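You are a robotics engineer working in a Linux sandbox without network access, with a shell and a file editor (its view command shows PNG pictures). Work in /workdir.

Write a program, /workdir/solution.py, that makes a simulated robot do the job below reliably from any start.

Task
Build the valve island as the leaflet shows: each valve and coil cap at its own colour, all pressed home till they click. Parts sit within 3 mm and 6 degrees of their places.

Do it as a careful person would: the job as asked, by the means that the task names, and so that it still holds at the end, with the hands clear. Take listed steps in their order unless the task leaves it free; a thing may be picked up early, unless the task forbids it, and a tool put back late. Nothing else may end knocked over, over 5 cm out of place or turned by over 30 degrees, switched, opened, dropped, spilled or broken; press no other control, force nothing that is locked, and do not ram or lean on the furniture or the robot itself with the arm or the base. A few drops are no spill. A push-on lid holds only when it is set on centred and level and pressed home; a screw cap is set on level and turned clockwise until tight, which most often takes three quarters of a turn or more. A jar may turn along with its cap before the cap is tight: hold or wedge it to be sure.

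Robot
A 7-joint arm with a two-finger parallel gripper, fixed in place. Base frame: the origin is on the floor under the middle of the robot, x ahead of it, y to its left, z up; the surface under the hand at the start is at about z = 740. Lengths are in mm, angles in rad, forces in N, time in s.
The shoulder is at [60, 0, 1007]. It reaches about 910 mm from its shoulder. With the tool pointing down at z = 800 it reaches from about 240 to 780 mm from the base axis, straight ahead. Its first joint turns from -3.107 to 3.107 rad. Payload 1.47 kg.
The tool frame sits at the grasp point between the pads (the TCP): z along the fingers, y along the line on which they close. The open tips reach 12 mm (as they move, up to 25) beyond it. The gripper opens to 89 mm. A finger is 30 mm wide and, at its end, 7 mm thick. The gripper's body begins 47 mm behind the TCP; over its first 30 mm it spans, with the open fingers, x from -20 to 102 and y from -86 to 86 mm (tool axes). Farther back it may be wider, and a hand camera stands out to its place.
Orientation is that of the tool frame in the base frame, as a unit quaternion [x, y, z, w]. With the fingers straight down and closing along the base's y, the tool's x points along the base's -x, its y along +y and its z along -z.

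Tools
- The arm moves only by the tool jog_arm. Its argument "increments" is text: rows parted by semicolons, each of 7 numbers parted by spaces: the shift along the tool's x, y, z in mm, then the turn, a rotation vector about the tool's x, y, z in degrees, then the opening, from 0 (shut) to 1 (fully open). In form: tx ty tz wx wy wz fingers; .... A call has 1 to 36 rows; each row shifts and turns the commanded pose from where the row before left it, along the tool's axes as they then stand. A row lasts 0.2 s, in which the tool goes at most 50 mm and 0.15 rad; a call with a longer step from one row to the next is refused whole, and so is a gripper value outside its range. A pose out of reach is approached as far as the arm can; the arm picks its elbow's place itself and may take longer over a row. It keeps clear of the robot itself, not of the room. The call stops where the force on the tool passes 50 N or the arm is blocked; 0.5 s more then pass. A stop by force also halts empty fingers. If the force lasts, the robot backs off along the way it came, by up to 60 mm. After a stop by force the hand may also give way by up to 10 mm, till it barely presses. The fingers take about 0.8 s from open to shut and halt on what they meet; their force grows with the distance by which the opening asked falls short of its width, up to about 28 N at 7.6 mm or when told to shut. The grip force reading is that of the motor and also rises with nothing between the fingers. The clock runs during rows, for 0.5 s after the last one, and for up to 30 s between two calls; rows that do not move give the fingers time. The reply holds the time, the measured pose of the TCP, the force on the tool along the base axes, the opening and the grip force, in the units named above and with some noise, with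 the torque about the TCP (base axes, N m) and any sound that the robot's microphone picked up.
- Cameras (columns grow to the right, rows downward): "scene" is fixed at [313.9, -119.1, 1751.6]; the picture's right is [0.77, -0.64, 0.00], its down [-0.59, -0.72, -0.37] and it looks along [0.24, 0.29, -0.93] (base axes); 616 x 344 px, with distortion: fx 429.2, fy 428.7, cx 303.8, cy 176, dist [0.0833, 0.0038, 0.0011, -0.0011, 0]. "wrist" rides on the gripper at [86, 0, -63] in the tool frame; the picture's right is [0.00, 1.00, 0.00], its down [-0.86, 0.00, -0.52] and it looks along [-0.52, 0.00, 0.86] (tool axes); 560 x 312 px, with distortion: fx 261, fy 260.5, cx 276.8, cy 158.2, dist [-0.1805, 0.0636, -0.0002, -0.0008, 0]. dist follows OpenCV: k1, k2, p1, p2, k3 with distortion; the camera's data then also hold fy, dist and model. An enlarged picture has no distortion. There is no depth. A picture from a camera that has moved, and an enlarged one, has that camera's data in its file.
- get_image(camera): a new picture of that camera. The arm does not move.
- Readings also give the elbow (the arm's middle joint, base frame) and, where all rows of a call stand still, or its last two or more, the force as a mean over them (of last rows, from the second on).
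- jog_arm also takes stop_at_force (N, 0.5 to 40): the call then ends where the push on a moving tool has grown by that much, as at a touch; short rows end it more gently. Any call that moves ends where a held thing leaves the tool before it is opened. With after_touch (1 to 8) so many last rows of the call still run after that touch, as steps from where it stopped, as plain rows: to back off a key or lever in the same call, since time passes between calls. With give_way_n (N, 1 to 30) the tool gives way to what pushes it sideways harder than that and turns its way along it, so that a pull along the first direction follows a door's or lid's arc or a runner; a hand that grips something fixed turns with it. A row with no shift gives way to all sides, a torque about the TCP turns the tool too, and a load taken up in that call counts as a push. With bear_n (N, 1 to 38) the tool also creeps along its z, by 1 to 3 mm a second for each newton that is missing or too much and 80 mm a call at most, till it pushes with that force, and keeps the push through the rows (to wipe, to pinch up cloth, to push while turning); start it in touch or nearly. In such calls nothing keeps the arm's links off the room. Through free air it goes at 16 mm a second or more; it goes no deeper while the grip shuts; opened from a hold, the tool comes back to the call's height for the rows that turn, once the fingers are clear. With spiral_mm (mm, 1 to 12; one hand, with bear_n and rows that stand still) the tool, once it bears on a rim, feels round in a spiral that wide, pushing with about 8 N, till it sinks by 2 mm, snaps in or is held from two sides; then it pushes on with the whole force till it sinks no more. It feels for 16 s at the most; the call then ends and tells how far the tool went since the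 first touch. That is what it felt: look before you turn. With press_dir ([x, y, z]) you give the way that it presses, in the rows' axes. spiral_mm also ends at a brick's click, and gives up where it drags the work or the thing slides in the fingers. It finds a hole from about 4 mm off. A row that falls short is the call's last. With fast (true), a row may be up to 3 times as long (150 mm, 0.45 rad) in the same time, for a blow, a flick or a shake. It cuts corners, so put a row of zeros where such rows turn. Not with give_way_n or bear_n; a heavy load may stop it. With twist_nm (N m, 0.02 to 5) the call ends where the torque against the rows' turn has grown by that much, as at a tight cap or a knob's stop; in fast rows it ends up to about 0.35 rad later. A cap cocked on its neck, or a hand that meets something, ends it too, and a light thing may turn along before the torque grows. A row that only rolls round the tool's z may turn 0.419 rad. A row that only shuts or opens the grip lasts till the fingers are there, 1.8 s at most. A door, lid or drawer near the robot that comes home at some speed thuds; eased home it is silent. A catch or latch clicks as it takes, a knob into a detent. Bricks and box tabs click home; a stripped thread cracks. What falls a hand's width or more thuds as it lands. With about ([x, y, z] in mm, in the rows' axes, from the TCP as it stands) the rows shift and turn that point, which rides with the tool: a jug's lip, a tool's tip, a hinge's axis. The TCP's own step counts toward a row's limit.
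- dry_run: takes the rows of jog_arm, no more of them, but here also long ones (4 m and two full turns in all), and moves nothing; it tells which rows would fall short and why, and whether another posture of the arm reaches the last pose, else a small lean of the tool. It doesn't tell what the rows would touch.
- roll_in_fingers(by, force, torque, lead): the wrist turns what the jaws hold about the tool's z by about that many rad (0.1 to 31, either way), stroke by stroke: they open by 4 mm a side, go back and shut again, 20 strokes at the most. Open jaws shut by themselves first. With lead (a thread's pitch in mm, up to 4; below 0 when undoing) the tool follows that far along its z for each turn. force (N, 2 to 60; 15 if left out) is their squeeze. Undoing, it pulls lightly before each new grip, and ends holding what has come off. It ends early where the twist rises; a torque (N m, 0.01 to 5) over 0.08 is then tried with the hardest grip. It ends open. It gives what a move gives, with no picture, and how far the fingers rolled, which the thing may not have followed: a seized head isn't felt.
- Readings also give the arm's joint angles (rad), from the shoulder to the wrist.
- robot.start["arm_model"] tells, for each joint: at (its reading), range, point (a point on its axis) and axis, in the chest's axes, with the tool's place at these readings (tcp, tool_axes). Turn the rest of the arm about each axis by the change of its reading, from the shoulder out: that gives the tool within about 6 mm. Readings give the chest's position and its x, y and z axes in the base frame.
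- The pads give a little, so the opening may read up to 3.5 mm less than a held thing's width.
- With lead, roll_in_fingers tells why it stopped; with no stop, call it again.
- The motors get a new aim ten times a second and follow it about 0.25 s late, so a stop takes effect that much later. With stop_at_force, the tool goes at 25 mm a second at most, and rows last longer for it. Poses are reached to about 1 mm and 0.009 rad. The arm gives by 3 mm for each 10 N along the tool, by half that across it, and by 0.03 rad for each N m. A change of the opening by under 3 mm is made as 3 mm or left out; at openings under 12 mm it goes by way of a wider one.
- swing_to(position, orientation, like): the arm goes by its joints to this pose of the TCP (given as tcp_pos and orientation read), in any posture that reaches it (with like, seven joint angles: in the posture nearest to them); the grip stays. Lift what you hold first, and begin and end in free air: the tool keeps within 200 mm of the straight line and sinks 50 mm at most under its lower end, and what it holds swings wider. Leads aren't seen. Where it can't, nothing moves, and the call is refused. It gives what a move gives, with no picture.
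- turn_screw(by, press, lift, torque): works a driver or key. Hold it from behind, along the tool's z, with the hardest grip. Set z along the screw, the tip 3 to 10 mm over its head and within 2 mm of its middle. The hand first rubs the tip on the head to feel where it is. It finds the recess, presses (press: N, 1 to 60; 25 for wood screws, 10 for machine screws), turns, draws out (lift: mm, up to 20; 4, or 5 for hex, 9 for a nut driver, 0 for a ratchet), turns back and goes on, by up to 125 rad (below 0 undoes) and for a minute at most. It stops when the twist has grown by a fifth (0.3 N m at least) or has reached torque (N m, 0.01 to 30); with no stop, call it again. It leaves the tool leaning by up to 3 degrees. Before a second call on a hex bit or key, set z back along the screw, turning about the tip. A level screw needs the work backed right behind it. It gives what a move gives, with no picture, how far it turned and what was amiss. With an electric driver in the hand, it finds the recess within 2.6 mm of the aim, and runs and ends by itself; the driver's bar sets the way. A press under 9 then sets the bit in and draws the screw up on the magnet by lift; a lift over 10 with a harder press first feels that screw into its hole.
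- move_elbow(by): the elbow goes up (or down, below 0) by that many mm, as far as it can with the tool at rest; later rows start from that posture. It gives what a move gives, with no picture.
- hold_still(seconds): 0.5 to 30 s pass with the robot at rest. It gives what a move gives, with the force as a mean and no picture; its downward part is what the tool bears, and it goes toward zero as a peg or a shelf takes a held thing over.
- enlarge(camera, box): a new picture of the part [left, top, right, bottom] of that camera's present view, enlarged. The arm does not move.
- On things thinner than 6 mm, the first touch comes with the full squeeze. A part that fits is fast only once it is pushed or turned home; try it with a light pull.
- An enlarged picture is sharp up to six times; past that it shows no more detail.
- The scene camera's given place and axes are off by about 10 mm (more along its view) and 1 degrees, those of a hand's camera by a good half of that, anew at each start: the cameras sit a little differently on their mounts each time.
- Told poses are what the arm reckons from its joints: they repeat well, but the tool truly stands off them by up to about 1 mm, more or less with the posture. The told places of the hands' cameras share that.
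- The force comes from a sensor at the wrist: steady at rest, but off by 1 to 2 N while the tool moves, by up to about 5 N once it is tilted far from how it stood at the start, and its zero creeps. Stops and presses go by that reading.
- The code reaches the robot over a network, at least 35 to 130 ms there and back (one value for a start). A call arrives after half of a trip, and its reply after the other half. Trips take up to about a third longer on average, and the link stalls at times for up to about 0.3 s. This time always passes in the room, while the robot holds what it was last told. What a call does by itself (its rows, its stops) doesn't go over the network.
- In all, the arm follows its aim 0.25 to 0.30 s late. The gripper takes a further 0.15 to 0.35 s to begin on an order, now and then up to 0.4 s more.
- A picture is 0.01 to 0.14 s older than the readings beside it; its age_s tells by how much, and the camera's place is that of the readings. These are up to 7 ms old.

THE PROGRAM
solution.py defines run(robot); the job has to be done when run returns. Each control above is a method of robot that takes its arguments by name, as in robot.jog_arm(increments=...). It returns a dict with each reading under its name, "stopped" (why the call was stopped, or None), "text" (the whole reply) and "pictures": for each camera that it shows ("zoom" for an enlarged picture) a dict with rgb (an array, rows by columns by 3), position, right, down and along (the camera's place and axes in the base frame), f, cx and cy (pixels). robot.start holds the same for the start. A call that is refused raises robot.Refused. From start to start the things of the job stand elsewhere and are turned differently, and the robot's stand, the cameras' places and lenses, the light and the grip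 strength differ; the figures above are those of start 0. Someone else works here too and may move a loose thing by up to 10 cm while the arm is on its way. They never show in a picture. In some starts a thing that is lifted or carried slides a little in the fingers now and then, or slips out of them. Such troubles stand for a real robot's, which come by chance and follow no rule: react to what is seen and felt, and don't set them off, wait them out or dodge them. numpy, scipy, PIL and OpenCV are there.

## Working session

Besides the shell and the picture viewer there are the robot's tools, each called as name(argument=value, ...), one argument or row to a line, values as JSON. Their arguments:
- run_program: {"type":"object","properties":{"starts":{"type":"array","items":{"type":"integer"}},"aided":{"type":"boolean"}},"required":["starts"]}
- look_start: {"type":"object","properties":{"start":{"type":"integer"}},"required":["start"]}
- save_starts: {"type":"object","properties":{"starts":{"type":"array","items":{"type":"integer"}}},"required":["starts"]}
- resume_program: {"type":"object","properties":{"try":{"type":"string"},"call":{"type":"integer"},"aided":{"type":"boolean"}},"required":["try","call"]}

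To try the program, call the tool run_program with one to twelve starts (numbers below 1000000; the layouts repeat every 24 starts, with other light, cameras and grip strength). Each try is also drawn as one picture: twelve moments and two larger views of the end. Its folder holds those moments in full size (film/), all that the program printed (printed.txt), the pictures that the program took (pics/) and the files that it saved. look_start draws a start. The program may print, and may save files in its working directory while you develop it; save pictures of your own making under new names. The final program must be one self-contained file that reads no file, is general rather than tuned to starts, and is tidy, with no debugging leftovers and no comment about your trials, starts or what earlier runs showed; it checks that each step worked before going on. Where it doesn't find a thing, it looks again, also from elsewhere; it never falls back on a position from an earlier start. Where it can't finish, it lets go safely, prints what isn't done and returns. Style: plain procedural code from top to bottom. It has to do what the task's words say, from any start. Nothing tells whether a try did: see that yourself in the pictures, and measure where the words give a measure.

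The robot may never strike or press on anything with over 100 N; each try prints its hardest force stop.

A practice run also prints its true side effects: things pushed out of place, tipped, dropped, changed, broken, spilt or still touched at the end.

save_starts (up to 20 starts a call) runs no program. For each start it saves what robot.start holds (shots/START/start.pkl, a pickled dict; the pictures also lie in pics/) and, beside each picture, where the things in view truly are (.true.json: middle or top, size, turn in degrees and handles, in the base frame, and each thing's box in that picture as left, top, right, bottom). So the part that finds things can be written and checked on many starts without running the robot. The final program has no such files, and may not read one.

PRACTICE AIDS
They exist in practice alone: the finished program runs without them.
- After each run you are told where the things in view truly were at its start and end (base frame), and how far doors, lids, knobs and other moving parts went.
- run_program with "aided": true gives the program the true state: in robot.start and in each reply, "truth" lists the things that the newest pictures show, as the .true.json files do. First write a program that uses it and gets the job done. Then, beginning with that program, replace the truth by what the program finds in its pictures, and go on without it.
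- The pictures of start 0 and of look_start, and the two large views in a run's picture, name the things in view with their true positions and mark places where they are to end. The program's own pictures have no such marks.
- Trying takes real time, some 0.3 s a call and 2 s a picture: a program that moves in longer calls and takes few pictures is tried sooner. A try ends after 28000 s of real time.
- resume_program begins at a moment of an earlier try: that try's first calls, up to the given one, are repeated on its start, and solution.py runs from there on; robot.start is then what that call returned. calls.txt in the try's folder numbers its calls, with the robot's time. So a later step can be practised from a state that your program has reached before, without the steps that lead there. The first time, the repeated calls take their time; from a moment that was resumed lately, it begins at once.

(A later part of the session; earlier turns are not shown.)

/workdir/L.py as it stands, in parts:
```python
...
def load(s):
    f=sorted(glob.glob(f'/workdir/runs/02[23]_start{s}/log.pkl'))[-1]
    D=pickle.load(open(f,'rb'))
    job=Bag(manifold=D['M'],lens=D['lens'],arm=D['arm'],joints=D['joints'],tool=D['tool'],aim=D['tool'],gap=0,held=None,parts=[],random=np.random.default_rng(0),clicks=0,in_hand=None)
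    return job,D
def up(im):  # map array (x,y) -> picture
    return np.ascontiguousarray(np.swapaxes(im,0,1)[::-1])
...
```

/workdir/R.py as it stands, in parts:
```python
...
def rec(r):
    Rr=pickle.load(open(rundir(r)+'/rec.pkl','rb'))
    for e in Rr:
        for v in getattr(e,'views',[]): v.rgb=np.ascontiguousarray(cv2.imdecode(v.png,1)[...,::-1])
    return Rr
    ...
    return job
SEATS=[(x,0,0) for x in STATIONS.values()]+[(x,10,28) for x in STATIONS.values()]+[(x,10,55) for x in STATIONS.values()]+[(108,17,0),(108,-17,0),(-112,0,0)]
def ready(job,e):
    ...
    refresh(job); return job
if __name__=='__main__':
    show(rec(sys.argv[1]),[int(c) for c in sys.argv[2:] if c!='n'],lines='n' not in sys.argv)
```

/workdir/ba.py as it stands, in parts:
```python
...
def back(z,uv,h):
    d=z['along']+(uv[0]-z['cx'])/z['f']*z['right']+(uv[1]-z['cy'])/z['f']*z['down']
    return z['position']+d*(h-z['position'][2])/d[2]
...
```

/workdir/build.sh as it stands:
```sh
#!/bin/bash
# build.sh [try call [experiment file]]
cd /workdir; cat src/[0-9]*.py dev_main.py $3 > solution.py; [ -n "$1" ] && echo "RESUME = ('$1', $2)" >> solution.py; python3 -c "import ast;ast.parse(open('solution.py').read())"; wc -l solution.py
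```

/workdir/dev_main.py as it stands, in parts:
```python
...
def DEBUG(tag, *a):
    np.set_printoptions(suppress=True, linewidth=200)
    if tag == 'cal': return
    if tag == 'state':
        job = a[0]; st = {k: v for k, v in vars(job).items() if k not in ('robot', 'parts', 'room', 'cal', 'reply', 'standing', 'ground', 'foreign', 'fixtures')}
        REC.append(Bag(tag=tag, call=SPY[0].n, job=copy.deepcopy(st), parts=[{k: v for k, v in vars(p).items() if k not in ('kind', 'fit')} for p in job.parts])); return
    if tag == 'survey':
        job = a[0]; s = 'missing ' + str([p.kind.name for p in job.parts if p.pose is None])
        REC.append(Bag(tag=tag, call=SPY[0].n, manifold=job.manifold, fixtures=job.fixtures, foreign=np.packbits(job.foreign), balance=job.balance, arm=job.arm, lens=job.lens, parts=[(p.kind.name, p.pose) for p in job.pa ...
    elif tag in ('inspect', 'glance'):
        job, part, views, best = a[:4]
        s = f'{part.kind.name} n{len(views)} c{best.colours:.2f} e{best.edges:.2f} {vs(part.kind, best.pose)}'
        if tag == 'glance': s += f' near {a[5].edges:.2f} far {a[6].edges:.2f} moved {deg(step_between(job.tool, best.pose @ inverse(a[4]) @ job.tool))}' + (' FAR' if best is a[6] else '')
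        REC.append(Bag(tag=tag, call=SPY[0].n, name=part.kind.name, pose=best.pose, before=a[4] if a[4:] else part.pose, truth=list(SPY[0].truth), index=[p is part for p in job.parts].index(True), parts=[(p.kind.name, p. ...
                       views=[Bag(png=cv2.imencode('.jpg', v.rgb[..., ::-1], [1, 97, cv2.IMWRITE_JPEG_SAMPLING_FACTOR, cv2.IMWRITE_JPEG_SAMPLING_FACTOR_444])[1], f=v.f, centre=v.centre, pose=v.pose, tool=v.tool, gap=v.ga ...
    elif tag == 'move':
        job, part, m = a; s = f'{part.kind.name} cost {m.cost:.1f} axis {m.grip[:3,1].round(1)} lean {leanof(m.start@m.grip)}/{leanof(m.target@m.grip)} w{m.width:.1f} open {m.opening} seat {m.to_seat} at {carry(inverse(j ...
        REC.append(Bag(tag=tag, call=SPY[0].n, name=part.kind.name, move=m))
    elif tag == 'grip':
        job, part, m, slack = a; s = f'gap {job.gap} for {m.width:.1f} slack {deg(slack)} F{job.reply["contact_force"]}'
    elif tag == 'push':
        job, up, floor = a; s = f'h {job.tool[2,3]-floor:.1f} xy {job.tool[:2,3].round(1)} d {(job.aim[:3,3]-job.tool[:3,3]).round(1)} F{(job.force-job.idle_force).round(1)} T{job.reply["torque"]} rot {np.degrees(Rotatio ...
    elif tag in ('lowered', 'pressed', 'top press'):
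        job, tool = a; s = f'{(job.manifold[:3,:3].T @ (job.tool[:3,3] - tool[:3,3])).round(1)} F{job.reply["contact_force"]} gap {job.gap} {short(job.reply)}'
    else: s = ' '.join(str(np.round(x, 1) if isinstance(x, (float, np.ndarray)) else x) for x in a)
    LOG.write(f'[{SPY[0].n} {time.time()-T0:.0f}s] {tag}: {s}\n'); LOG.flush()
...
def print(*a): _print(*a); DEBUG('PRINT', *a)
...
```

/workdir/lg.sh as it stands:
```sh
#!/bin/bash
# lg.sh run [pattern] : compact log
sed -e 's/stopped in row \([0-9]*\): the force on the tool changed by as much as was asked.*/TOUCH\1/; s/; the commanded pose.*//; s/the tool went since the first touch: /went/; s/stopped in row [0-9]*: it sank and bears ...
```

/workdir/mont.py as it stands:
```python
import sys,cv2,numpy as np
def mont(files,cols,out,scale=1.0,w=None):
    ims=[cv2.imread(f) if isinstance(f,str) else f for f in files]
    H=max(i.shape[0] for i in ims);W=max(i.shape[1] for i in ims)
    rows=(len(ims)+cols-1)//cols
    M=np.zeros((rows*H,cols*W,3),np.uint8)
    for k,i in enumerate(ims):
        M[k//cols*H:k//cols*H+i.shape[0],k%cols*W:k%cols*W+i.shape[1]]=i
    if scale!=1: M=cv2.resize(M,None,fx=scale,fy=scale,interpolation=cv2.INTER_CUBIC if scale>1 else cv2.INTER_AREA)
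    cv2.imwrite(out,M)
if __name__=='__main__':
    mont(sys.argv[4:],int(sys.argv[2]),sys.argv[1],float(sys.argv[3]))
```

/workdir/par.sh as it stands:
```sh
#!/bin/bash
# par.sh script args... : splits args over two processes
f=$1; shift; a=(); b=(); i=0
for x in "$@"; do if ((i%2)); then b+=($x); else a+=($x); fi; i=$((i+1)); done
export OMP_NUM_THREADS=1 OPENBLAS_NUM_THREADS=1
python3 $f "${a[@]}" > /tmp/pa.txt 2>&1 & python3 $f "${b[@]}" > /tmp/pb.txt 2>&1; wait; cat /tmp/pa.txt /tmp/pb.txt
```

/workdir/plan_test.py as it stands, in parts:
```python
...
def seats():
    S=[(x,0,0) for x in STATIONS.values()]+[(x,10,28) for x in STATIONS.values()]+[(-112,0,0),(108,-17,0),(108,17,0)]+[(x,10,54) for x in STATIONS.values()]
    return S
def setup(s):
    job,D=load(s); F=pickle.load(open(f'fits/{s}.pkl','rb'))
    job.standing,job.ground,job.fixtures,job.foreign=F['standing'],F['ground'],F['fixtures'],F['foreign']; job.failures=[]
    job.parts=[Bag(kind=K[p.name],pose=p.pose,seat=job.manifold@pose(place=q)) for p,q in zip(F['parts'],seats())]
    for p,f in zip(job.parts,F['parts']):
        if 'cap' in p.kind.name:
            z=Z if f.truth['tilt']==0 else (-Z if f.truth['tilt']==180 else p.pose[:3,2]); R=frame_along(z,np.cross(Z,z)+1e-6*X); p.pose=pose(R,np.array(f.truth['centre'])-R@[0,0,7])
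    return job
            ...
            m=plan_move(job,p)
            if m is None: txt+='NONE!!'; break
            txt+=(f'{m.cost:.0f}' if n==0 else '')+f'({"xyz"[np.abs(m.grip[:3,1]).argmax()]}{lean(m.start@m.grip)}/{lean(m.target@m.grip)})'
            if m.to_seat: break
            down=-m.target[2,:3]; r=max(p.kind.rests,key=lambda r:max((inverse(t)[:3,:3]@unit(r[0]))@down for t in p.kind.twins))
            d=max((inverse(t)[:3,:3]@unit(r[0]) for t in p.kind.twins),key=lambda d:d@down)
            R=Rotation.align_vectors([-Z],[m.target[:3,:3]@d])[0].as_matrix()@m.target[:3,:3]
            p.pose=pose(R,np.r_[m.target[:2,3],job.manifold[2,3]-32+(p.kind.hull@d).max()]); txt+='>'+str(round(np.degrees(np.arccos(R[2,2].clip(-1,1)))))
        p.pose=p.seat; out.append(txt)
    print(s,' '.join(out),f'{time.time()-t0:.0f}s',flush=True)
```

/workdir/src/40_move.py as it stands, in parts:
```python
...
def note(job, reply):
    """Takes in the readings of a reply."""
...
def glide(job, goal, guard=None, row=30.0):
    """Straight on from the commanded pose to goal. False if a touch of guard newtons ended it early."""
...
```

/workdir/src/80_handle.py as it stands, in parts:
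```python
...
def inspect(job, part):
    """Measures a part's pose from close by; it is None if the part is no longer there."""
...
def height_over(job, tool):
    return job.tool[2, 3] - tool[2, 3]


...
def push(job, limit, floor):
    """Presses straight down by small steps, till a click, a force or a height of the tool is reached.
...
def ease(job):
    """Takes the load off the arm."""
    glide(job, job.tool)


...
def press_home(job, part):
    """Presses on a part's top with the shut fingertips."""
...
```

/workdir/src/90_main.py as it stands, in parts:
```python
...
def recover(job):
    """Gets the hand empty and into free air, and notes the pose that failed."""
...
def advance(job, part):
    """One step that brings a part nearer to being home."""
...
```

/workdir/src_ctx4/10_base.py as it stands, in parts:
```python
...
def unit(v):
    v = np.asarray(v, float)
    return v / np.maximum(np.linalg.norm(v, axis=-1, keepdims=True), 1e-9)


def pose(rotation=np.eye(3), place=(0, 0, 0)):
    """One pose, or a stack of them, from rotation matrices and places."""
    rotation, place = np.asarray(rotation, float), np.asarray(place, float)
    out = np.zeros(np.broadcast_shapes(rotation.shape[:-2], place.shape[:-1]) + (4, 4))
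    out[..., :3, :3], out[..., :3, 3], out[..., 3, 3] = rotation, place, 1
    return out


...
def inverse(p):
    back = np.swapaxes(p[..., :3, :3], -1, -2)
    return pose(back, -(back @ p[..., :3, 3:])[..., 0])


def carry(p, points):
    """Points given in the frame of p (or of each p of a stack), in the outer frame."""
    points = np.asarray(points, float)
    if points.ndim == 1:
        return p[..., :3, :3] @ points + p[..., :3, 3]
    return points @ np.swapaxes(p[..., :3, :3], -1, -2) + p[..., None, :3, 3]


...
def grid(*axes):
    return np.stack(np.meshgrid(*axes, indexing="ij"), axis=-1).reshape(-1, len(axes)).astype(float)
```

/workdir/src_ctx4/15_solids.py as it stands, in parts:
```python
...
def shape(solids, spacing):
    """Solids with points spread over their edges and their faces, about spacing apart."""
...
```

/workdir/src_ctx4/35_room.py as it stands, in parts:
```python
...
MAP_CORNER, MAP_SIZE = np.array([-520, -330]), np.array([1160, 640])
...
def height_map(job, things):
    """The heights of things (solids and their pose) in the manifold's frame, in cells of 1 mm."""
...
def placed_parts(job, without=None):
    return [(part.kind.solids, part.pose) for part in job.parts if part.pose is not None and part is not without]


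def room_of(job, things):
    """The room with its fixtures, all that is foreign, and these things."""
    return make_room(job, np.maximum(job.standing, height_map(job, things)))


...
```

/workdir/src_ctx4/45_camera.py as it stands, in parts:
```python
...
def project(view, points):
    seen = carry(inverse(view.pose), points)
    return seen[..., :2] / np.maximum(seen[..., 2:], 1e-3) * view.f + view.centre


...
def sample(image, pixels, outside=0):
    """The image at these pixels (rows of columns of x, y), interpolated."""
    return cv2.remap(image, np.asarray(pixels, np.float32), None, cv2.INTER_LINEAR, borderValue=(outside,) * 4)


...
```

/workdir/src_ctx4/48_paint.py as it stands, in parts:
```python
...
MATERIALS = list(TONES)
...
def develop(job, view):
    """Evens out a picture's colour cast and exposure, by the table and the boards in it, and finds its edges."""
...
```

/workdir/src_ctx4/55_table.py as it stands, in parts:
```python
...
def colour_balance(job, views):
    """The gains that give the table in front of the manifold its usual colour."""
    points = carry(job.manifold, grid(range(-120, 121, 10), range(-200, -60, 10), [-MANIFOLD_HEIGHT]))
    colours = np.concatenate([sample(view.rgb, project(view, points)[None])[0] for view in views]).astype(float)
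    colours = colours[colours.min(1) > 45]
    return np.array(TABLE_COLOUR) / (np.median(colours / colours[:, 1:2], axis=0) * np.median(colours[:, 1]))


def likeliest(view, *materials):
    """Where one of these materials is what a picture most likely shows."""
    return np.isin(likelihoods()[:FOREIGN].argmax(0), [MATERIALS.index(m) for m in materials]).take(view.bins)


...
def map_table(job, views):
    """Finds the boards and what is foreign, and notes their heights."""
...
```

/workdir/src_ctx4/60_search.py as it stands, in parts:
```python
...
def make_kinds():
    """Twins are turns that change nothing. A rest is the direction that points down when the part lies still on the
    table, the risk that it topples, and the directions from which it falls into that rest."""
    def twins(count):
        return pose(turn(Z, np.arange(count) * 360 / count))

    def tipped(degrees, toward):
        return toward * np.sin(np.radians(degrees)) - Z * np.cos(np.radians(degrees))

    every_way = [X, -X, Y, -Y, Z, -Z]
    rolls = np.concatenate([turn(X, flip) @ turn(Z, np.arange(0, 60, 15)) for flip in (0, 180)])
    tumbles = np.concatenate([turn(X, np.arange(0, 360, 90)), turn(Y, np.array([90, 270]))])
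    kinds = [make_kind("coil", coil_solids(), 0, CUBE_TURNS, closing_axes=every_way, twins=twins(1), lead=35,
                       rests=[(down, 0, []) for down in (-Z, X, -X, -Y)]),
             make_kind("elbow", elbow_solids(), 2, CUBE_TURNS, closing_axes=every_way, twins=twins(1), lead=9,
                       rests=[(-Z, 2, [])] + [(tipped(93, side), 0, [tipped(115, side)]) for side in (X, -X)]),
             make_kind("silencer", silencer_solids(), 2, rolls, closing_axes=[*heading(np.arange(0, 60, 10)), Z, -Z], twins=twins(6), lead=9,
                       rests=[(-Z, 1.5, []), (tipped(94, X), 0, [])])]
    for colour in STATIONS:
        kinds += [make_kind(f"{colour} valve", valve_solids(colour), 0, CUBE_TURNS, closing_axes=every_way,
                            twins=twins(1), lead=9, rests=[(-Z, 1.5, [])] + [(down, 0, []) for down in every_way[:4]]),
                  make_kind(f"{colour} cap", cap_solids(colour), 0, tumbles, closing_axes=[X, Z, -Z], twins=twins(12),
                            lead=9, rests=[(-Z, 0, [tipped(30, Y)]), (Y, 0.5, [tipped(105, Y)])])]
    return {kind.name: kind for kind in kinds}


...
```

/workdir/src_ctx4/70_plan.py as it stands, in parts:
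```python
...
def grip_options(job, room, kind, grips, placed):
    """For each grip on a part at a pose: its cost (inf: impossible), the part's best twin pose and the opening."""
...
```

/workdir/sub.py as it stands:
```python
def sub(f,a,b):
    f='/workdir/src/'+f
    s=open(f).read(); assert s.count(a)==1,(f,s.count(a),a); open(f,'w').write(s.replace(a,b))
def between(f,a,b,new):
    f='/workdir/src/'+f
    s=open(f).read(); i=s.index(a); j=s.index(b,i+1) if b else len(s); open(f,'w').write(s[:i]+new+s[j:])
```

```bash
cd /workdir; ./lg.sh 027_start0
```

```text
[72] inspect: green valve n3 c0.96 e0.56 err[ 0.6 0.2 -0.6] tilt 90/90 yaw 176/-67
[72] misfit: 293.5 -34.8 162.8 False
[72] move: green valve cost 4.6 axis [ 0. -1. -0.] lean 60/30 w53.7 open 62.0 seat True at [-331. -156. -21.]
[79] glance: green valve n1 c0.98 e0.58 err[ 0.7 -0.2 -0.4] tilt 90/90 yaw 165/-67 near 0.58 far 0.60 moved [ 0.1 -0.1 -0.4 0. -0.2 -0. ]
[83] grip: gap 54.1 for 53.7 slack [ 0.2 0. -0.9 -0. -0.1 0. ] F[-2.7, 1.4, 2.5]
[89] glance: green valve n1 c0.91 e0.65 err[ 0.5 0.4 -0.3] tilt 1/0 yaw -90/-90 near 0.65 far 0.65 moved [-0.1 0.2 0. 0.4 0.2 -0.3]
[91] lowered: [-0.2 0.5 8.6] F[-1.1, 1.0, 0.6] gap 54.1 TOUCH5
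[92] push: h 11.0 xy [578.5 171.6] d [-0.6 -0.1 -1.9] F[-1.6 -0.6 4.7] T[-0.04, -0.03, 0.03] rot [ 0.2 -0. 0.1]
[93] push: h 10.8 xy [578.5 171.4] d [-0.8 0. -3.7] F[-1.9 0.1 7.6] T[0.04, 0.02, 0.02] rot [ 0.4 -0. 0.2]
[94] push: h 10.9 xy [578.4 171.5] d [-1. -0.1 -5.8] F[-3.4 -0.5 11.3] T[0.11, 0.08, 0.09] rot [ 0.2 -0. 0.1]
[95] push: h 10.6 xy [578.2 171.9] d [-1.3 -0.5 -7.5] F[-3.6 -1.1 14.1] T[0.13, 0.15, 0.12] rot [-0.3 0.3 -0. ]
[96] push: h 10.1 xy [577.9 171.3] d [-1.5 -0.1 -8.6] F[-4.7 -2. 16.1] T[0.21, 0.24, 0.16] rot [ 0.2 0. -0.1]
[97] push: h 7.3 xy [577.6 171.5] d [-1.8 -0.6 -6.7] F[-2.1 -0.5 12.2] T[0.15, -0.01, 0.2] rot [ 0.1 -0.5 0.1]
[98] push: h 7.2 xy [577.9 171.5] d [-2.4 -0.6 -8.6] F[-2.8 -0.7 15. ] T[0.21, -0.03, 0.18] rot [-0.1 -0.1 0.1]
[99] push: h 7.0 xy [577.8 171.4] d [-2.7 -0.6 -9.7] F[-1.6 -0.3 15.7] T[0.23, -0.09, 0.15] rot [ 0.1 -0.3 0.1]
[100] push: h 7.0 xy [577.9 171.5] d [ -3.1 -0.8 -10.8] F[-1.8 -0.7 17.4] T[0.3, -0.05, 0.33] rot [-0.1 -0. -0.2]
[101] push: h 6.8 xy [577.9 171.4] d [ -3.3 -0.8 -11.2] F[-2. -0.7 17.4] T[0.29, -0.05, 0.24] rot [ 0. 0. -0.1]
[102] push: h 6.2 xy [578. 171.3] d [ -3.7 -0.8 -11.2] F[-2.9 -1.2 18.7] T[0.35, -0.03, 0.2] rot [ 0.3 -0.1 0.1]
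[103] push: h 5.6 xy [577.7 170.8] d [ -3.8 -0.4 -12.6] F[-2.7 -1.9 20.4] T[0.35, 0.0, 0.18] rot [ 0.1 -0. -0.2]
[104] push: h 4.6 xy [578. 170.] d [ -4.5 0.1 -13.6] F[-4.2 -2.3 22.7] T[0.37, -0.05, 0.15] rot [-0. -0.1 -0.2]
[105] push: h 2.4 xy [577.7 169.9] d [ -4.8 -0.1 -13.4] F[-2.3 -1.9 21.9] T[0.25, -0.03, 0.02] rot [-0.2 0. -0.1]
[106] [-3.1, -0.2, 23.2] heard: snap
[106] push: h 2.3 xy [577.7 169.9] d [ -5.1 -0.4 -15.3] F[-2.1 -1.3 24. ] T[0.33, 0.01, -0.03] rot [ 0. 0. -0.1]
[107] pressed: [ 1.6 -0.2 -0.2] F[-0.9, 1.0, 1.1] gap 54.1 
[115] inspect: green valve n3 c0.92 e0.49 err[ 1. 0.1 -0.1] tilt 4/4 yaw -89/-90
[115] misfit: 1.0 0.9 4.1 True
[121] inspect: blue valve n3 c0.95 e0.55 err[ 0.9 0.4 -0.6] tilt 90/90 yaw -119/23
[121] misfit: 214.8 -34.8 106.8 False
[121] move: blue valve cost 3.0 axis [0. 1. 0.] lean 30/60 w53.7 open 62.0 seat True at [-136. -191. -21.]
[125] glance: blue valve n1 c0.96 e0.62 err[ 0.8 0.2 -0.5] tilt 90/90 yaw -132/23 near 0.62 far 0.58 moved [-0.2 0.1 -0.1 -0.2 -0.1 0.1]
[129] grip: gap 54.1 for 53.7 slack [ 0.6 -0. -0.7 -0. -0. 0. ] F[0.8, 0.0, -1.1]
[134] glance: blue valve n1 c0.84 e0.56 err[ 0.2 0. -3.4] tilt 1/0 yaw -90/-90 near 0.48 far 0.56 moved [-1.7 -0.1 1.3 -0. -1.4 -0.1] FAR
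[136] lowered: [0.4 0.6 5.8] F[-2.6, 2.0, 0.9] gap 54.1 TOUCH6
[137] push: h 8.2 xy [578.4 132.2] d [-0.7 0.5 -1.9] F[-1.7 -0.4 5.2] T[-0.18, -0.02, -0.27] rot [0.2 0.1 0.1]
[138] push: h 8.1 xy [578.4 132.1] d [-0.9 0.5 -3.8] F[-3.2 -0.9 9.2] T[-0.13, 0.08, -0.26] rot [0.3 0.2 0.2]
[139] push: h 7.6 xy [578. 132.7] d [-1. -0.2 -5.3] F[-5. -1.6 13.4] T[-0.04, 0.18, -0.17] rot [-0.1 -0. 0. ]
[140] push: h 4.7 xy [577.3 132.5] d [-1. -0.2 -4.2] F[-2.3 0.1 9.2] T[-0.07, -0.02, -0.18] rot [-0.2 -0.3 -0.1]
[141] push: h 4.5 xy [577.4 132.4] d [-1.4 -0.1 -6. ] F[-3.2 -0.1 12.9] T[0.0, 0.02, -0.32] rot [ 0. -0.3 0.1]
[142] push: h 4.0 xy [577.6 132.2] d [-2. 0.1 -7.4] F[-3.4 -1.2 15.2] T[0.01, 0.01, -0.15] rot [ 0.4 -0.2 -0. ]
[143] push: h 3.9 xy [577.7 132.3] d [-2.6 -0.2 -8.5] F[-3.3 -1.1 15.5] T[0.06, -0.04, -0.1] rot [ 0.2 0. -0. ]
[144] push: h 3.6 xy [577.7 132.4] d [-3.1 -0.5 -9.4] F[-2.7 -0.1 17.1] T[0.1, -0.06, -0.17] rot [0. 0. 0.]
[145] [-1.6, 1.8, 12.3] heard: snap
[145] push: h 0.5 xy [577.6 132.5] d [-3.3 -0.6 -7. ] F[ 0.4 -0.1 12.7] T[0.02, -0.13, -0.15] rot [-0.2 -0.1 -0.2]
[146] pressed: [ 0.3 -0.2 -2.1] F[-3.9, 2.7, 1.3] gap 54.1 
[154] inspect: blue valve n3 c0.90 e0.50 err[ 0.8 -0.2 -1.8] tilt 1/1 yaw -90/-90
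[154] misfit: 0.1 -0.9 1.1 True
```

```bash
cd /workdir && python3 - <<'E'
from R import *
for run in ('027_start0','025_start0'):
    Rr=pickle.load(open(f'runs/{run}/rec.pkl','rb'))
    last={}
    for e in Rr:
        if hasattr(e,'truth'):
            for t in e.truth:
                if 'valve' in t['name'] and 'board' not in t['name'] and abs(t['centre'][0]-577)<8 and t['centre'][1]<210:
                    k=(t['tilt'],tuple(t['centre']))
                    if last.get(t['name'])!=k: print(run,e.call,t['name'],k,t['yaw']); last[t['name']]=k
print(t)
E
```

```text
027_start0 89 green valve (0, (577.0, 197.0, 823.0)) -90.0
027_start0 115 green valve (4, (577.0, 195.0, 800.0)) -90.0
027_start0 134 blue valve (0, (578.0, 153.0, 824.0)) -90.0
027_start0 154 blue valve (1, (577.0, 153.0, 800.0)) -90.0
025_start0 88 green valve (0, (578.0, 197.0, 823.0)) -90.0
025_start0 101 green valve (5, (577.0, 194.0, 803.0)) -90.0
025_start0 114 green valve (5, (579.0, 195.0, 802.0)) -90.0
025_start0 139 green valve (5, (579.0, 196.0, 801.0)) -90.0
025_start0 152 green valve (5, (580.0, 196.0, 801.0)) -90.0
025_start0 164 green valve (5, (580.0, 197.0, 801.0)) -90.0
025_start0 191 blue valve (0, (577.0, 153.0, 823.0)) -90.0
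025_start0 205 blue valve (3, (577.0, 151.0, 800.0)) -90.0
025_start0 224 red valve (1, (578.0, 110.0, 810.0)) -90.0
025_start0 252 red valve (0, (577.0, 109.0, 822.0)) -90.0
025_start0 264 red valve (2, (578.0, 109.0, 800.0)) -90.0
025_start0 283 yellow valve (1, (577.0, 66.0, 824.0)) -90.0
025_start0 295 yellow valve (0, (577.0, 65.0, 799.0)) -90.0
025_start0 338 green valve (2, (578.0, 197.0, 800.0)) -90.0
025_start0 362 green valve (1, (578.0, 197.0, 800.0)) -90.0
025_start0 398 blue valve (1, (577.0, 153.0, 799.0)) -90.0
025_start0 436 red valve (1, (577.0, 109.0, 799.0)) -90.0
025_start0 543 blue valve (0, (577.0, 153.0, 799.0)) -90.0
025_start0 574 red valve (1, (578.0, 109.0, 799.0)) -90.0
{'name': 'valve board', 'centre': [587.0, 373.0, 750.0], 'size': [152.0, 244.0, 21.0], 'yaw': -90.0, 'tilt': 0, 'foot_top_z': [740.0, 761.0]}
```

```bash
cd /workdir && python3 - <<'E'
from sub import *
between('80_handle.py','def push(','def ease(','''def push(job, limit, floor):
    """Presses straight down by small steps, till a click, a force or a height of the tool is reached.

    A loaded arm bends outward, so each step draws inward, gives way to any force from the side and turns the tool back.
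    """
    clicks, upright, inward = job.clicks, job.tool[:3, :3], -unit(job.tool[:3, 3] * [1, 1, 0])
    for _ in range(20):
        force = job.force - job.idle_force
        if job.clicks > clicks or force[2] > limit or job.tool[2, 3] < floor:
            break
        depth = min(2.5, 0.4 * (limit - force[2]) + 0.8)
        step = np.clip(force * [0.16, 0.16, 0], -1, 1) + depth * (0.25 * inward - Z)
        glide(job, pose(upright @ job.tool[:3, :3].T @ job.aim[:3, :3], job.aim[:3, 3] + step))
        DEBUG('push', job, upright, floor)


''')
E
cat > e1.py <<'E'
def experiment(job):
    note(job, job.robot.hold_still(seconds=0.5))
    part = job.parts[0]
    press_home(job, part); inspect(job, part)
    job.parts[1].home = True
    for part in job.parts[2:3]+job.parts[4:5]+job.parts[8:9]:
        for _ in range(3):
            try: advance(job, part)
            except Stuck as t:
                print(t); recover(job)
            if part.home: break
E
python3 -c "
from R import *
print([e.call for e in rec('027_start0') if e.tag=='state'])"; tail -2 runs/027_start0/calls.txt; ./build.sh 027_start0 148 e1.py;
```

```text
[65, 109, 115, 148]
153 186.5 s swing_to
154 186.5 s enlarge
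1718 solution.py
```

resume_program(
  try="027_start0",
  call=148,
  aided=true,
)

```text
start 0: the program ran to its end; ended at 380 s after 137 calls; force stops 0; side effects: none; picture: runs/028_start0/film.png
truly, at the start (base frame, mm): solenoid coil middle [674.0, -2.0, 753.0], turned 163.0 degrees; solenoid coil middle [574.0, -181.0, 762.0], turned 101.0 degrees; solenoid coil middle [707.0, 57.0, 753.0], turned 10.0 degrees; solenoid coil middle [760.0, -143.0, 753.0], turned 95.0 degrees; green valve middle [432.0, 437.0, 752.0], turned -67.0 degrees; green coil cap middle [525.0, -98.0, 756.0], turned -82.0 degrees; blue valve middle [410.0, 277.0, 752.0], turned 23.0 degrees; blue coil cap middle [532.0, -148.0, 756.0], turned -82.0 degrees; red valve middle [599.0, 409.0, 787.0], turned -90.0 degrees; red coil cap middle [539.0, -197.0, 756.0], turned -82.0 degrees; yellow valve middle [599.0, 337.0, 787.0], turned -90.0 degrees; yellow coil cap middle [664.0, 91.0, 747.0], turned 32.0 degrees; bronze silencer middle [504.0, 47.0, 747.0], turned 136.0 degrees; bronze silencer middle [533.0, 118.0, 751.0], turned 1.0 degrees; inlet elbow middle [604.0, 281.0, 749.0], turned -46.0 degrees; clear barrel middle [512.0, -393.0, 784.0], turned -90.0 degrees
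truly, at the end (base frame, mm): solenoid coil middle [674.0, -2.0, 753.0], turned 163.0 degrees; solenoid coil middle [574.0, -181.0, 762.0], turned 101.0 degrees; solenoid coil middle [707.0, 57.0, 753.0], turned 10.0 degrees; solenoid coil middle [587.0, 197.0, 813.0], turned -90.0 degrees; green valve middle [577.0, 197.0, 799.0], turned -90.0 degrees; green coil cap middle [587.0, 197.0, 834.0], turned -82.0 degrees; blue valve middle [438.0, 331.0, 756.0], turned 0.0 degrees; blue coil cap middle [532.0, -148.0, 756.0], turned -82.0 degrees; red valve middle [577.0, 109.0, 799.0], turned -90.0 degrees; red coil cap middle [539.0, -197.0, 756.0], turned -82.0 degrees; yellow valve middle [599.0, 337.0, 787.0], turned -90.0 degrees; yellow coil cap middle [664.0, 91.0, 747.0], turned 32.0 degrees; bronze silencer middle [504.0, 47.0, 747.0], turned 136.0 degrees; bronze silencer middle [533.0, 118.0, 751.0], turned 1.0 degrees; inlet elbow middle [604.0, 281.0, 749.0], turned -46.0 degrees; valve board middle [587.0, 373.0, 750.0], turned -90.0 degrees
```

```bash
cd /workdir; ./lg.sh 028_start0 | sed 's/ xy \[[^]]*\]//; s/ T\[.*//'
```

```text
[155] push: h 4.9 d [-0.6 -0.8 -2.4] F[0.2 0.8 2.7]
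[156] push: h 4.8 d [-1.2 -1.3 -4.8] F[-0.8 -0.2 7. ]
[157] push: h 4.7 d [-2.1 -1.5 -7.2] F[-0.9 -0.1 9.5]
[158] push: h 4.7 d [-3.2 -2. -9.7] F[ 0. 0.2 12.9]
[159] push: h 4.7 d [ -3.8 -2.2 -12.2] F[-0.6 0.4 15.7]
[160] push: h 4.6 d [ -4.3 -3. -14.6] F[-0.9 0.9 18.3]
[161] push: h 4.4 d [ -5.7 -3.9 -16.9] F[ 0.3 0.9 21.2]
[162] push: h 4.4 d [ -6. -4.3 -19.4] F[ 0. 1.3 24.1]
[163] push: h 3.9 d [ -6.2 -5.8 -21.4] F[-0.9 2.2 27.7]
[164] push: h 3.5 d [ -6.6 -5.7 -23.5] F[-2.1 1.7 31. ]
[165] push: h 3.5 d [ -7.3 -5.7 -26. ] F[-3.4 0.5 34.3]
[166] push: h 3.4 d [ -8.2 -5.7 -28.4] F[-3.6 1. 36.9]
[167] push: h 3.4 d [ -9.3 -5.8 -30.9] F[-3.1 1.1 40.6]
[168] push: h 3.4 d [-10.2 -5.9 -32.3] F[-2.2 0. 41.7]
[169] push: h 3.4 d [-10.8 -5.8 -33.2] F[-1.9 0.8 42.6]
[170] top press: [-5.2 -1. -0.5] F[0.6, -0.6, 1.2] gap 0.0 
[177] inspect: green valve n3 c0.83 e0.35 err[-0.1 -0.8 1.4] tilt 2/0 yaw -91/-90
[184] inspect: red valve n3 c0.97 e0.59 err[ 0.8 0. -0.7] tilt 0/0 yaw -90/-90
[184] misfit: 300.7 -12.7 0.3 False
[184] move: red valve cost 0.6 axis [0. 1. 0.] lean 0/0 w53.7 open 62.0 seat True at [-278. 22. -13.]
[188] glance: red valve n1 c0.98 e0.57 err[ 0.5 -0.1 -0.6] tilt 0/0 yaw -90/-90 near 0.57 far 0.61 moved [-0.1 -0.3 -0.1 0.1 0. -0.2]
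[192] grip: gap 54.1 for 53.7 slack [-0.2 -0. -0.3 -0. 0.2 -0. ] F[0.4, -0.1, -0.2]
[197] glance: red valve n1 c0.93 e0.53 err[ 0.9 -0.5 -0.4] tilt 1/0 yaw -90/-90 near 0.53 far 0.58 moved [-0.4 0.2 0. 0.3 0.2 -0.1]
[199] lowered: [0.5 0. 7.8] F[0.3, -0.3, 0.1] gap 54.1 TOUCH5
[200] push: h 10.2 d [-0.6 0.3 -2.4] F[-0.3 -1. 4.2]
[201] push: h 8.6 d [-1.1 0.3 -3.3] F[-0.7 -0.6 6.2]
[202] push: h 8.4 d [-1.8 0.1 -5.6] F[-1.6 -0.8 8.7]
[203] push: h 7.0 d [-2.9 -0.4 -6.7] F[-0.6 -0.8 11.5]
[204] push: h 6.5 d [-3.5 -0.5 -8.7] F[-1. -0.1 13.8]
[205] push: h 6.2 d [ -4.2 -0.4 -10.9] F[-1.4 -1.2 16.8]
[206] push: h 5.8 d [ -4.7 -0.6 -11.8] F[-1.4 -0.5 18.2]
[207] [0.6, -0.2, 14.3] heard: snap
[207] push: h 2.0 d [ -5.4 -0.8 -10.5] F[ 0.5 0. 15.5]
[208] pressed: [ 0.8 -0.2 -0.5] F[-0.7, -0.5, 2.1] gap 54.1 
[216] inspect: red valve n3 c0.92 e0.55 err[ 1.1 -0.2 -0.6] tilt 1/0 yaw -90/-90
[216] misfit: 0.4 -0.6 1.0 True
[223] inspect: coil n3 c0.81 e0.65 err[ 0.6 -0.8 0.2] tilt 1/0 yaw 95/95
[223] misfit: 382.2 -59.8 174.6 False
[223] move: coil cost 0.8 axis [1. 0. 0.] lean 16/15 w24.0 open 32.0 seat True at [275. 183. -32.]
[227] glance: coil n1 c0.92 e0.70 err[ 0.5 -0.5 -0. ] tilt 1/0 yaw 95/95 near 0.70 far 0.71 moved [ 0.1 0.5 0.2 0.2 0. -0. ]
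[231] grip: gap 23.9 for 24.0 slack [-0.4 0. 0. 0. -0.1 0. ] F[-0.2, 0.0, 0.4]
[236] glance: coil n1 c0.85 e0.54 err[ 1.5 -0.3 0.1] tilt 0/1 yaw -90/-90 near 0.54 far 0.54 moved [ 0. -0. 0.2 -0. -0. -0. ]
[238] lowered: [ 0. -0. -0.] F[-0.9, 0.0, 1.9] gap 23.9 
[239] push: h 2.5 d [-0.7 -0.2 -4.5] F[-0.4 0.6 5.7]
[240] push: h 2.5 d [-1.3 -0.4 -7. ] F[-1.2 -0.6 10.4]
[241] pressed: [ 0.1 -0. 0.1] F[0.2, 0.3, -1.3] gap 23.9 
[250] inspect: coil n3 c0.86 e0.68 err[1. 0.1 0.6] tilt 0/0 yaw -91/-90
[250] misfit: 0.3 0.5 0.7 False
[256] inspect: green cap n3 c1.00 e0.58 err[ 1.1 -0.5 0.1] tilt 2/0 yaw -177/-82
[256] misfit: 301.9 -76.9 1.7 False
[256] move: green cap cost 1.4 axis [1. 0. 0.] lean 2/0 w19.0 open 26.0 seat True at [229. -52. -23.]
[260] glance: green cap n1 c0.99 e0.60 err[ 1.2 -0.4 0. ] tilt 2/0 yaw -60/-82 near 0.60 far 0.60 moved [ 0. -0. 0. -0. 0. -0.]
[264] grip: gap 18.9 for 19.0 slack [ 0.5 0. -0.2 0. -0.1 0. ] F[-0.1, 0.0, 0.4]
[268] glance: green cap n1 c0.63 e0.62 err[ 1.1 -0.1 -0. ] tilt 0/2 yaw -60/-82 near 0.62 far 0.62 moved [ 0. 0.1 0. 0. -0. 0. ]
[270] lowered: [-0. 0.3 1.9] F[-0.1, -0.1, 0.9] gap 18.9 TOUCH7
[271] push: h 4.3 d [-0.7 -0.1 -2.4] F[ 0.4 -0.2 4.4]
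[272] push: h 4.2 d [-1.2 -0.8 -4.8] F[ 0. -0.3 7.1]
[273] push: h 4.1 d [-1.9 -1. -7.2] F[-0.1 0. 9.6]
[274] push: h 4.0 d [-2.7 -1. -9.6] F[-2.2 -1. 14.4]
[275] [-1.1, -0.6, 14.8] heard: snap
[275] push: h 3.2 d [ -3.2 -1.5 -11. ] F[-0.8 -0.5 14.8]
[276] pressed: [-0.2 0. 0.7] F[0.8, -0.1, 0.0] gap 18.9 
[285] inspect: green cap n3 c0.99 e0.59 err[1.1 0.2 0.4] tilt 1/0 yaw -51/-82
[285] misfit: 0.3 1.4 0.6 True
```

```bash
cd /workdir && python3 - <<'E'
from sub import *
sub('80_handle.py','depth = min(2.5, 0.4 * (limit - force[2]) + 0.8)','depth = min(3.5, 0.7 * (limit - force[2]) + 0.8)')
sub('60_search.py','''rests=[(-Z, 2, [])] + [(tipped(93, side), 0, [tipped(115, side)]) for side in (X, -X)]),''','''rests=[(-Z, 2, [])] + [(tipped(93, side), 0, [tipped(120, side), tipped(115, Y)]) for side in (X, -X)]),''')
s=open('plan_test.py').read().replace('(x,10,54)','(x,10,55)')
s=s.replace("if m is None: txt+='NONE!!'; break","""if m is None:
                txt+='NONE!!'; room=room_of(job,placed_parts(job,without=p)); t=grip_options(job,room,p.kind,p.kind.grips,p.pose).cost
                keep=[q.pose for q in job.parts]
                for q in job.parts: q.pose=q.first
                t0_=grip_options(job,room_of(job,placed_parts(job,without=p)),p.kind,p.kind.grips,p.first).cost
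                for q,k in zip(job.parts,keep): q.pose=k
                txt+=f'[#{i} now {t.min():.1f} first {t0_.min():.1f} at {carry(inverse(job.manifold),carry(p.pose,p.kind.middle)).round()} tilt {np.degrees(np.arccos(p.pose[2,2])):.0f}]'; break""")
s=s.replace("    return job\n","    for p in job.parts: p.first=p.pose\n    return job\n")
s=s.replace("p.pose=p.seat; out.append(txt)","p.pose=p.seat\n        if 'NONE' in txt or txt.count('>')>1 or int(txt[4:txt.index('(')])>7: out.append(txt)")
open('plan_test.py','w').write(s)
E
./par.sh plan_test.py $(seq 0 23)
```

```text
kinds 6.7 {'coil': 26287, 'elbow': 18111, 'silencer': 13387, 'green valve': 13422, 'green cap': 10043, 'blue valve': 13422, 'blue cap': 10043, 'red valve': 13422, 'red cap': 10043, 'yellow valve': 13422, 'yellow cap': 10043}
0 sil:11(z46/16)>94(x49/45) sil:10(z4/30)>94(x49/45) elb:8(z8/3)>93(y63/30) 22s
2 sil:9(z27/4)>94(x49/45) sil:9(z6/30)>94(x49/45) elb:17(z42/29)>93(y63/30)>0(y0/0) 28s
4 coi:10(y31/60)>90(y60/30) sil:9(z27/4)>94(x49/45) sil:9(z5/30)>94(x49/45) elb:13(x16/50)>93(y33/60)>0(y0/0) 29s
6 coi:9(y31/60)>90(y60/30) cap:10(z12/0)>90(x60/30) sil:NONE!![#9 now inf first inf at [347. 106. -25.] tilt 96] sil:9(x52/45)>0(x0/0) elb:8(z16/15)>93(y63/30) 34s
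8 sil:9(z30/4)>94(x49/45) sil:9(z5/30)>94(x49/45) elb:NONE!![#8 now 0.0 first 0.0 at [ -35. -105.  -13.] tilt 165] 28s
10 sil:NONE!![#9 now 0.8 first 0.8 at [232. 212. -25.] tilt 94] sil:NONE!![#10 now inf first inf at [147. 125. -25.] tilt 96] elb:12(z4/3)>93(y33/60)>0(y0/0) 25s
12 val:NONE!![#2 now inf first inf at [-344.    8.  -14.] tilt 66] sil:NONE!![#9 now inf first 0.2 at [ 70.  44. -21.] tilt 96] sil:NONE!![#10 now 0.1 first 0.0 at [ -1. -97. -25.] tilt 95] elb:NONE!![#8 now inf first 0.3 at [-100.  137.  -21.] tilt 176] 16s
14 sil:9(z6/30)>94(x49/45) sil:9(z30/4)>94(x49/45) 20s
16 val:8(y61/60)>90(y45/45) sil:9(z33/4)>94(x49/45) sil:11(z59/30)>94(x49/45) elb:NONE!![#8 now inf first inf at [ 95.  46. -20.] tilt 84] 24s
18 elb:13(y25/27)>93(y63/30)>0(y0/0) 15s
20 sil:NONE!![#9 now 0.0 first 0.0 at [ -7.  89. -25.] tilt 95] sil:9(z29/4)>94(x49/45) elb:13(y23/27)>93(y63/30)>0(y0/0) 25s
22 sil:9(z6/30)>94(x49/45) elb:13(z54/29)>93(y63/30) 17s
1 coi:9(z16/15)>90(y30/60)>0(x0/0) elb:9(y37/60)>0(y0/0) 23s
3 sil:10(z50/16)>94(x49/45) sil:9(z30/4)>94(x49/45) elb:14(z11/30)>93(y63/30)>0(y0/0) 24s
5 sil:9(z5/30)>94(x49/45) sil:9(z6/30)>94(x49/45) elb:8(x46/20)>93(y48/45) 24s
7 elb:8(x43/20)>93(y48/45) 16s
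9 sil:NONE!![#9 now 0.2 first 0.2 at [ 222. -124.  -25.] tilt 94] elb:12(y10/3)>93(y63/30)>0(y0/0) 23s
11 coi:NONE!![#4 now inf first inf at [245. 226. -19.] tilt 1] sil:9(z31/4)>94(x49/45) elb:12(z3/15)>93(y63/30)>0(y0/0) 22s
13 coi:NONE!![#4 now inf first inf at [353.  98. -18.] tilt 1] sil:NONE!![#9 now inf first 0.6 at [ 85. 111. -24.] tilt 92] sil:9(z5/30)>94(x49/45) elb:11(y19/60)>0(y0/0) 22s
15 sil:NONE!![#9 now 0.3 first 0.3 at [ 358. -123.  -24.] tilt 97] sil:9(z30/4)>94(x49/45) elb:NONE!![#8 now inf first 0.1 at [ 36.  95. -20.] tilt 179] 16s
17 val:8(z45/45)>90(y45/45) coi:NONE!![#6 now inf first inf at [358. 164. -18.] tilt 1] sil:NONE!![#9 now inf first inf at [ 41. 151. -25.] tilt 96] sil:NONE!![#10 now inf first 0.4 at [ 81. 158. -25.] tilt 96] elb:16(x13/50)>93(y33/60)>0(y0/0) 16s
19 coi:10(y31/60)>90(y60/30) sil:NONE!![#10 now inf first 0.7 at [ 71.  85. -25.] tilt 96] elb:13(z9/3)>93(y33/60)>0(y0/0) 19s
21 sil:9(z5/30)>94(x49/45) sil:NONE!![#10 now 0.5 first 0.0 at [ 69. -49. -21.] tilt 79] elb:NONE!![#8 now 0.1 first 0.1 at [-85. 114. -20.] tilt 179] 24s
23 val:NONE!![#2 now inf first inf at [-307.   37.    1.] tilt 3] cap:14(x15/60)>90(x15/45)>0(x0/0) sil:9(z6/30)>94(x49/45) sil:NONE!![#10 now inf first 0.6 at [ 15. 153. -25.] tilt 99] elb:13(x29/35)>93(y33/60)>0(y0/0) 34s
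```

```bash
cd /workdir && cat > t5.py <<'E'
from L import *
ims=[]
for s in map(int,sys.argv[1:]):
    F=pickle.load(open(f'fits/{s}.pkl','rb')); job,D=load(s)
    im=cv2.imread(sorted(glob.glob(f'shots/{s}/pics/*scene.png'))[0]); im=cv2.resize(im,None,fx=1.15,fy=1.15)
    h=np.maximum(F['standing'],height_map(job,[(k,p.pose) for p in F['parts'] for k in [K[p.name].solids]])) if (K:=globals().setdefault('K_',None) or globals().__setitem__('K_',make_kinds()) or K_) else 0
    m=up(np.clip((h+32)*3,0,255).astype(np.uint8)); m=cv2.resize(m,(im.shape[1],im.shape[0]),interpolation=cv2.INTER_AREA)
    cv2.putText(im,str(s),(5,20),0,.7,(255,255,255),2)
    ims+=[im,cv2.cvtColor(m,8)]
mont(ims,2,'v/a.png',1)
E
python3 t5.py 10 12 17; python3 - <<'E'
import json,glob
for s in (10,12,17,23):
    T=json.load(open(sorted(glob.glob(f'/workdir/shots/{s}/pics/*scene.true.json'))[0])); T=T['things'] if isinstance(T,dict) else T
    print(s,[(t['name'],t.get('centre'),t.get('size'),t.get('yaw'),t.get('foot_top_z')) for t in T if not any(w in t['name'] for w in ('coil','silencer','elbow',' valve'))])
E
```

```text
10 [('clear barrel', [-193.0, -512.0, 784.0], [54.0, 54.0, 70.0], -180.0, [749.0, 819.0])]
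12 []
17 []
23 [('stop tube', [512.0, -100.0, 759.0], [25.0, 25.0, 20.0], -90.0, [749.0, 769.0]), ('clear barrel', [512.0, -193.0, 784.0], [54.0, 54.0, 70.0], -90.0, [749.0, 819.0])]
```

View /workdir/v/a.png

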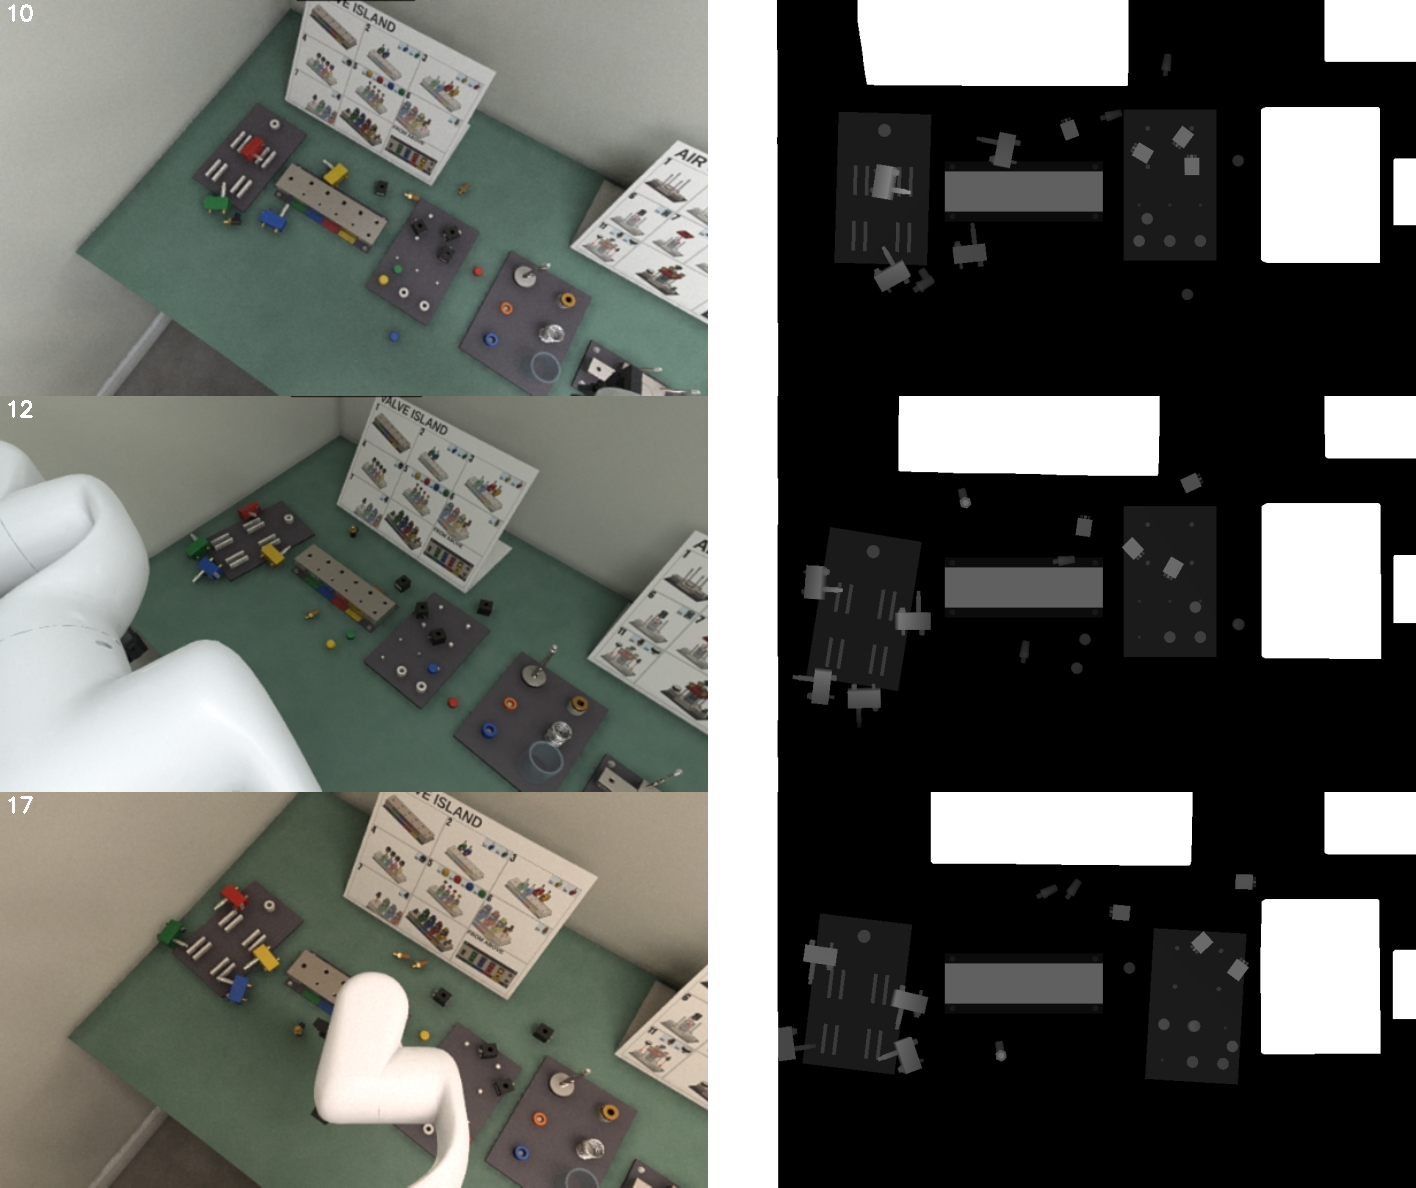

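```bash
cd /workdir && cat survey_test.py | head -30; cat > t6.py <<'E'
from L import *
def prep(s):
    job,D=load(s); views=D['tiles'] if 'tiles' in D else D['views']
    job.balance=colour_balance(job,views); map_table(job,[develop(job,v) for v in views]); return job,views
if __name__=='__main__':
  ims=[]
  for s in map(int,sys.argv[1:]):
    job,views=prep(s)
    x,y=np.indices(MAP_SIZE)+MAP_CORNER[:,None,None]
    sel=job.foreign&(y>120)&(x>-330)&(x<300); 
    xs=np.flatnonzero(sel.any(1))[30:-30]; fr=sel[xs].argmax(1); a,b=np.polyfit(xs+MAP_CORNER[0],fr+MAP_CORNER[1],1)
    res=[]
    for lean in range(0,60,5):
      best=-1
      for off in (-6,-3,0,3,6,9):
        u,v=np.meshgrid(xs+MAP_CORNER[0],np.arange(10,160))
        P=carry(job.manifold,np.stack([u,a*u+b+off+v*np.sin(np.radians(lean)),v*np.cos(np.radians(lean))-32],-1).reshape(-1,3))
        pl=np.array([sample(np.where(w.materials==MATERIALS.index('hand'),np.nan,w.colours[...,1]).astype(np.float32),project(w,P).reshape(*u.shape,2),np.nan) for w in views])
        pl=pl[np.isfinite(pl).mean((1,2))>.05]; pl=pl-np.array([cv2.blur(p,(9,9)) for p in pl])
        n=np.isfinite(pl).sum(0); m=np.nansum(pl,0); q=np.nansum(pl**2,0)
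        best=max(best,(((m*m-q)/np.maximum(n-1,1))[n>1].sum()/q[n>1].sum()))
      res.append(round(float(best),2))
    print(s,round(b),res)
    ground=[np.where(v.materials==MATERIALS.index('hand'),0,likeliest(v,'table','board')).astype(np.float32) for v in views]
    cell=3; cells=grid(*(np.arange(0,size,cell) for size in MAP_SIZE))+MAP_CORNER; H=np.zeros(len(cells))
    for h in range(10,300,8):
        P=carry(job.manifold,np.c_[cells,np.full(len(cells),h-32)]); free=np.zeros(len(cells),bool)
        for v,g in zip(views,ground): free|=sample(cv2.erode(g,np.ones((3,3))),project(v,P).reshape(*-(-MAP_SIZE//cell),2)).ravel()>.9
        H[~free]=h
    ims.append(cv2.applyColorMap(cv2.resize(up(np.clip(H*.85,0,255).reshape(-(-MAP_SIZE//cell)).astype(np.uint8)),None,fx=2,fy=2),cv2.COLORMAP_TURBO))
  mont(ims,2,'v/a.png',1)
E
python3 t6.py 10 17
```

```text
from L import *
import L; L.DEBUG=lambda *a:B.append(round(float(a[1]),2))
K=make_kinds()
for s in map(int,sys.argv[1:]):
    job,D=load(s); t0=time.time(); B=[]
    V=D['tiles']; job.balance=colour_balance(job,V)
    for v in V: develop(job,v)
    map_table(job,V)
    job.parts=[Bag(kind=K[n],pose=None) for n in ORDER]
    find_missing(job,V,search_points(job))
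    out=[]; ims=[]; line=f'{s}: {B}'
    for p in job.parts:
        k=p.kind; n=k.name
        if p.pose is None: line+=f' {n} MISSING;'; continue
        f=p.fit; r=versus(k,p.pose,D['truth']); c=carry(p.pose,k.middle)
        if r.e>4 or abs(r.dt)>(25 if 'cap' in n else 12) or abs(r.dy)>12: line+=f' [{n} e{r.e:.0f} tilt {r.tilt:.0f}/{r.t["tilt"]} dy{r.dy:.0f} c{f.colours:.2f} e{f.edges:.2f}]'
        out.append(Bag(name=n,pose=f.pose,colours=f.colours,edges=f.edges,score=f.score,truth=r.t,e=r.e,dt=r.dt,dy=r.dy))
        ims+=[draw(k.form,f.pose,v,80,scale=160/(2.2*k.form.radius*v.f/np.linalg.norm(v.pose[:3,3]-c))) for v in (f.views*2)[:2]]
    print(line,f'{time.time()-t0:.0f}s',flush=True)
    mont(ims,10,f'v/s{s}.png')
    pickle.dump(dict(parts=out,fixtures=job.fixtures,foreign=job.foreign,balance=job.balance,ground=job.ground,standing=job.standing),open(f'fits/{s}.pkl','wb'))
10 173 [0.12, 0.11, 0.22, 0.25, 0.21, 0.56, 0.85, 0.35, 0.11, 0.1, 0.2, 0.25]
17 195 [0.16, 0.24, 0.23, 0.27, 0.37, 0.61, 0.93, 0.29, 0.23, 0.22, 0.21, 0.19]
```

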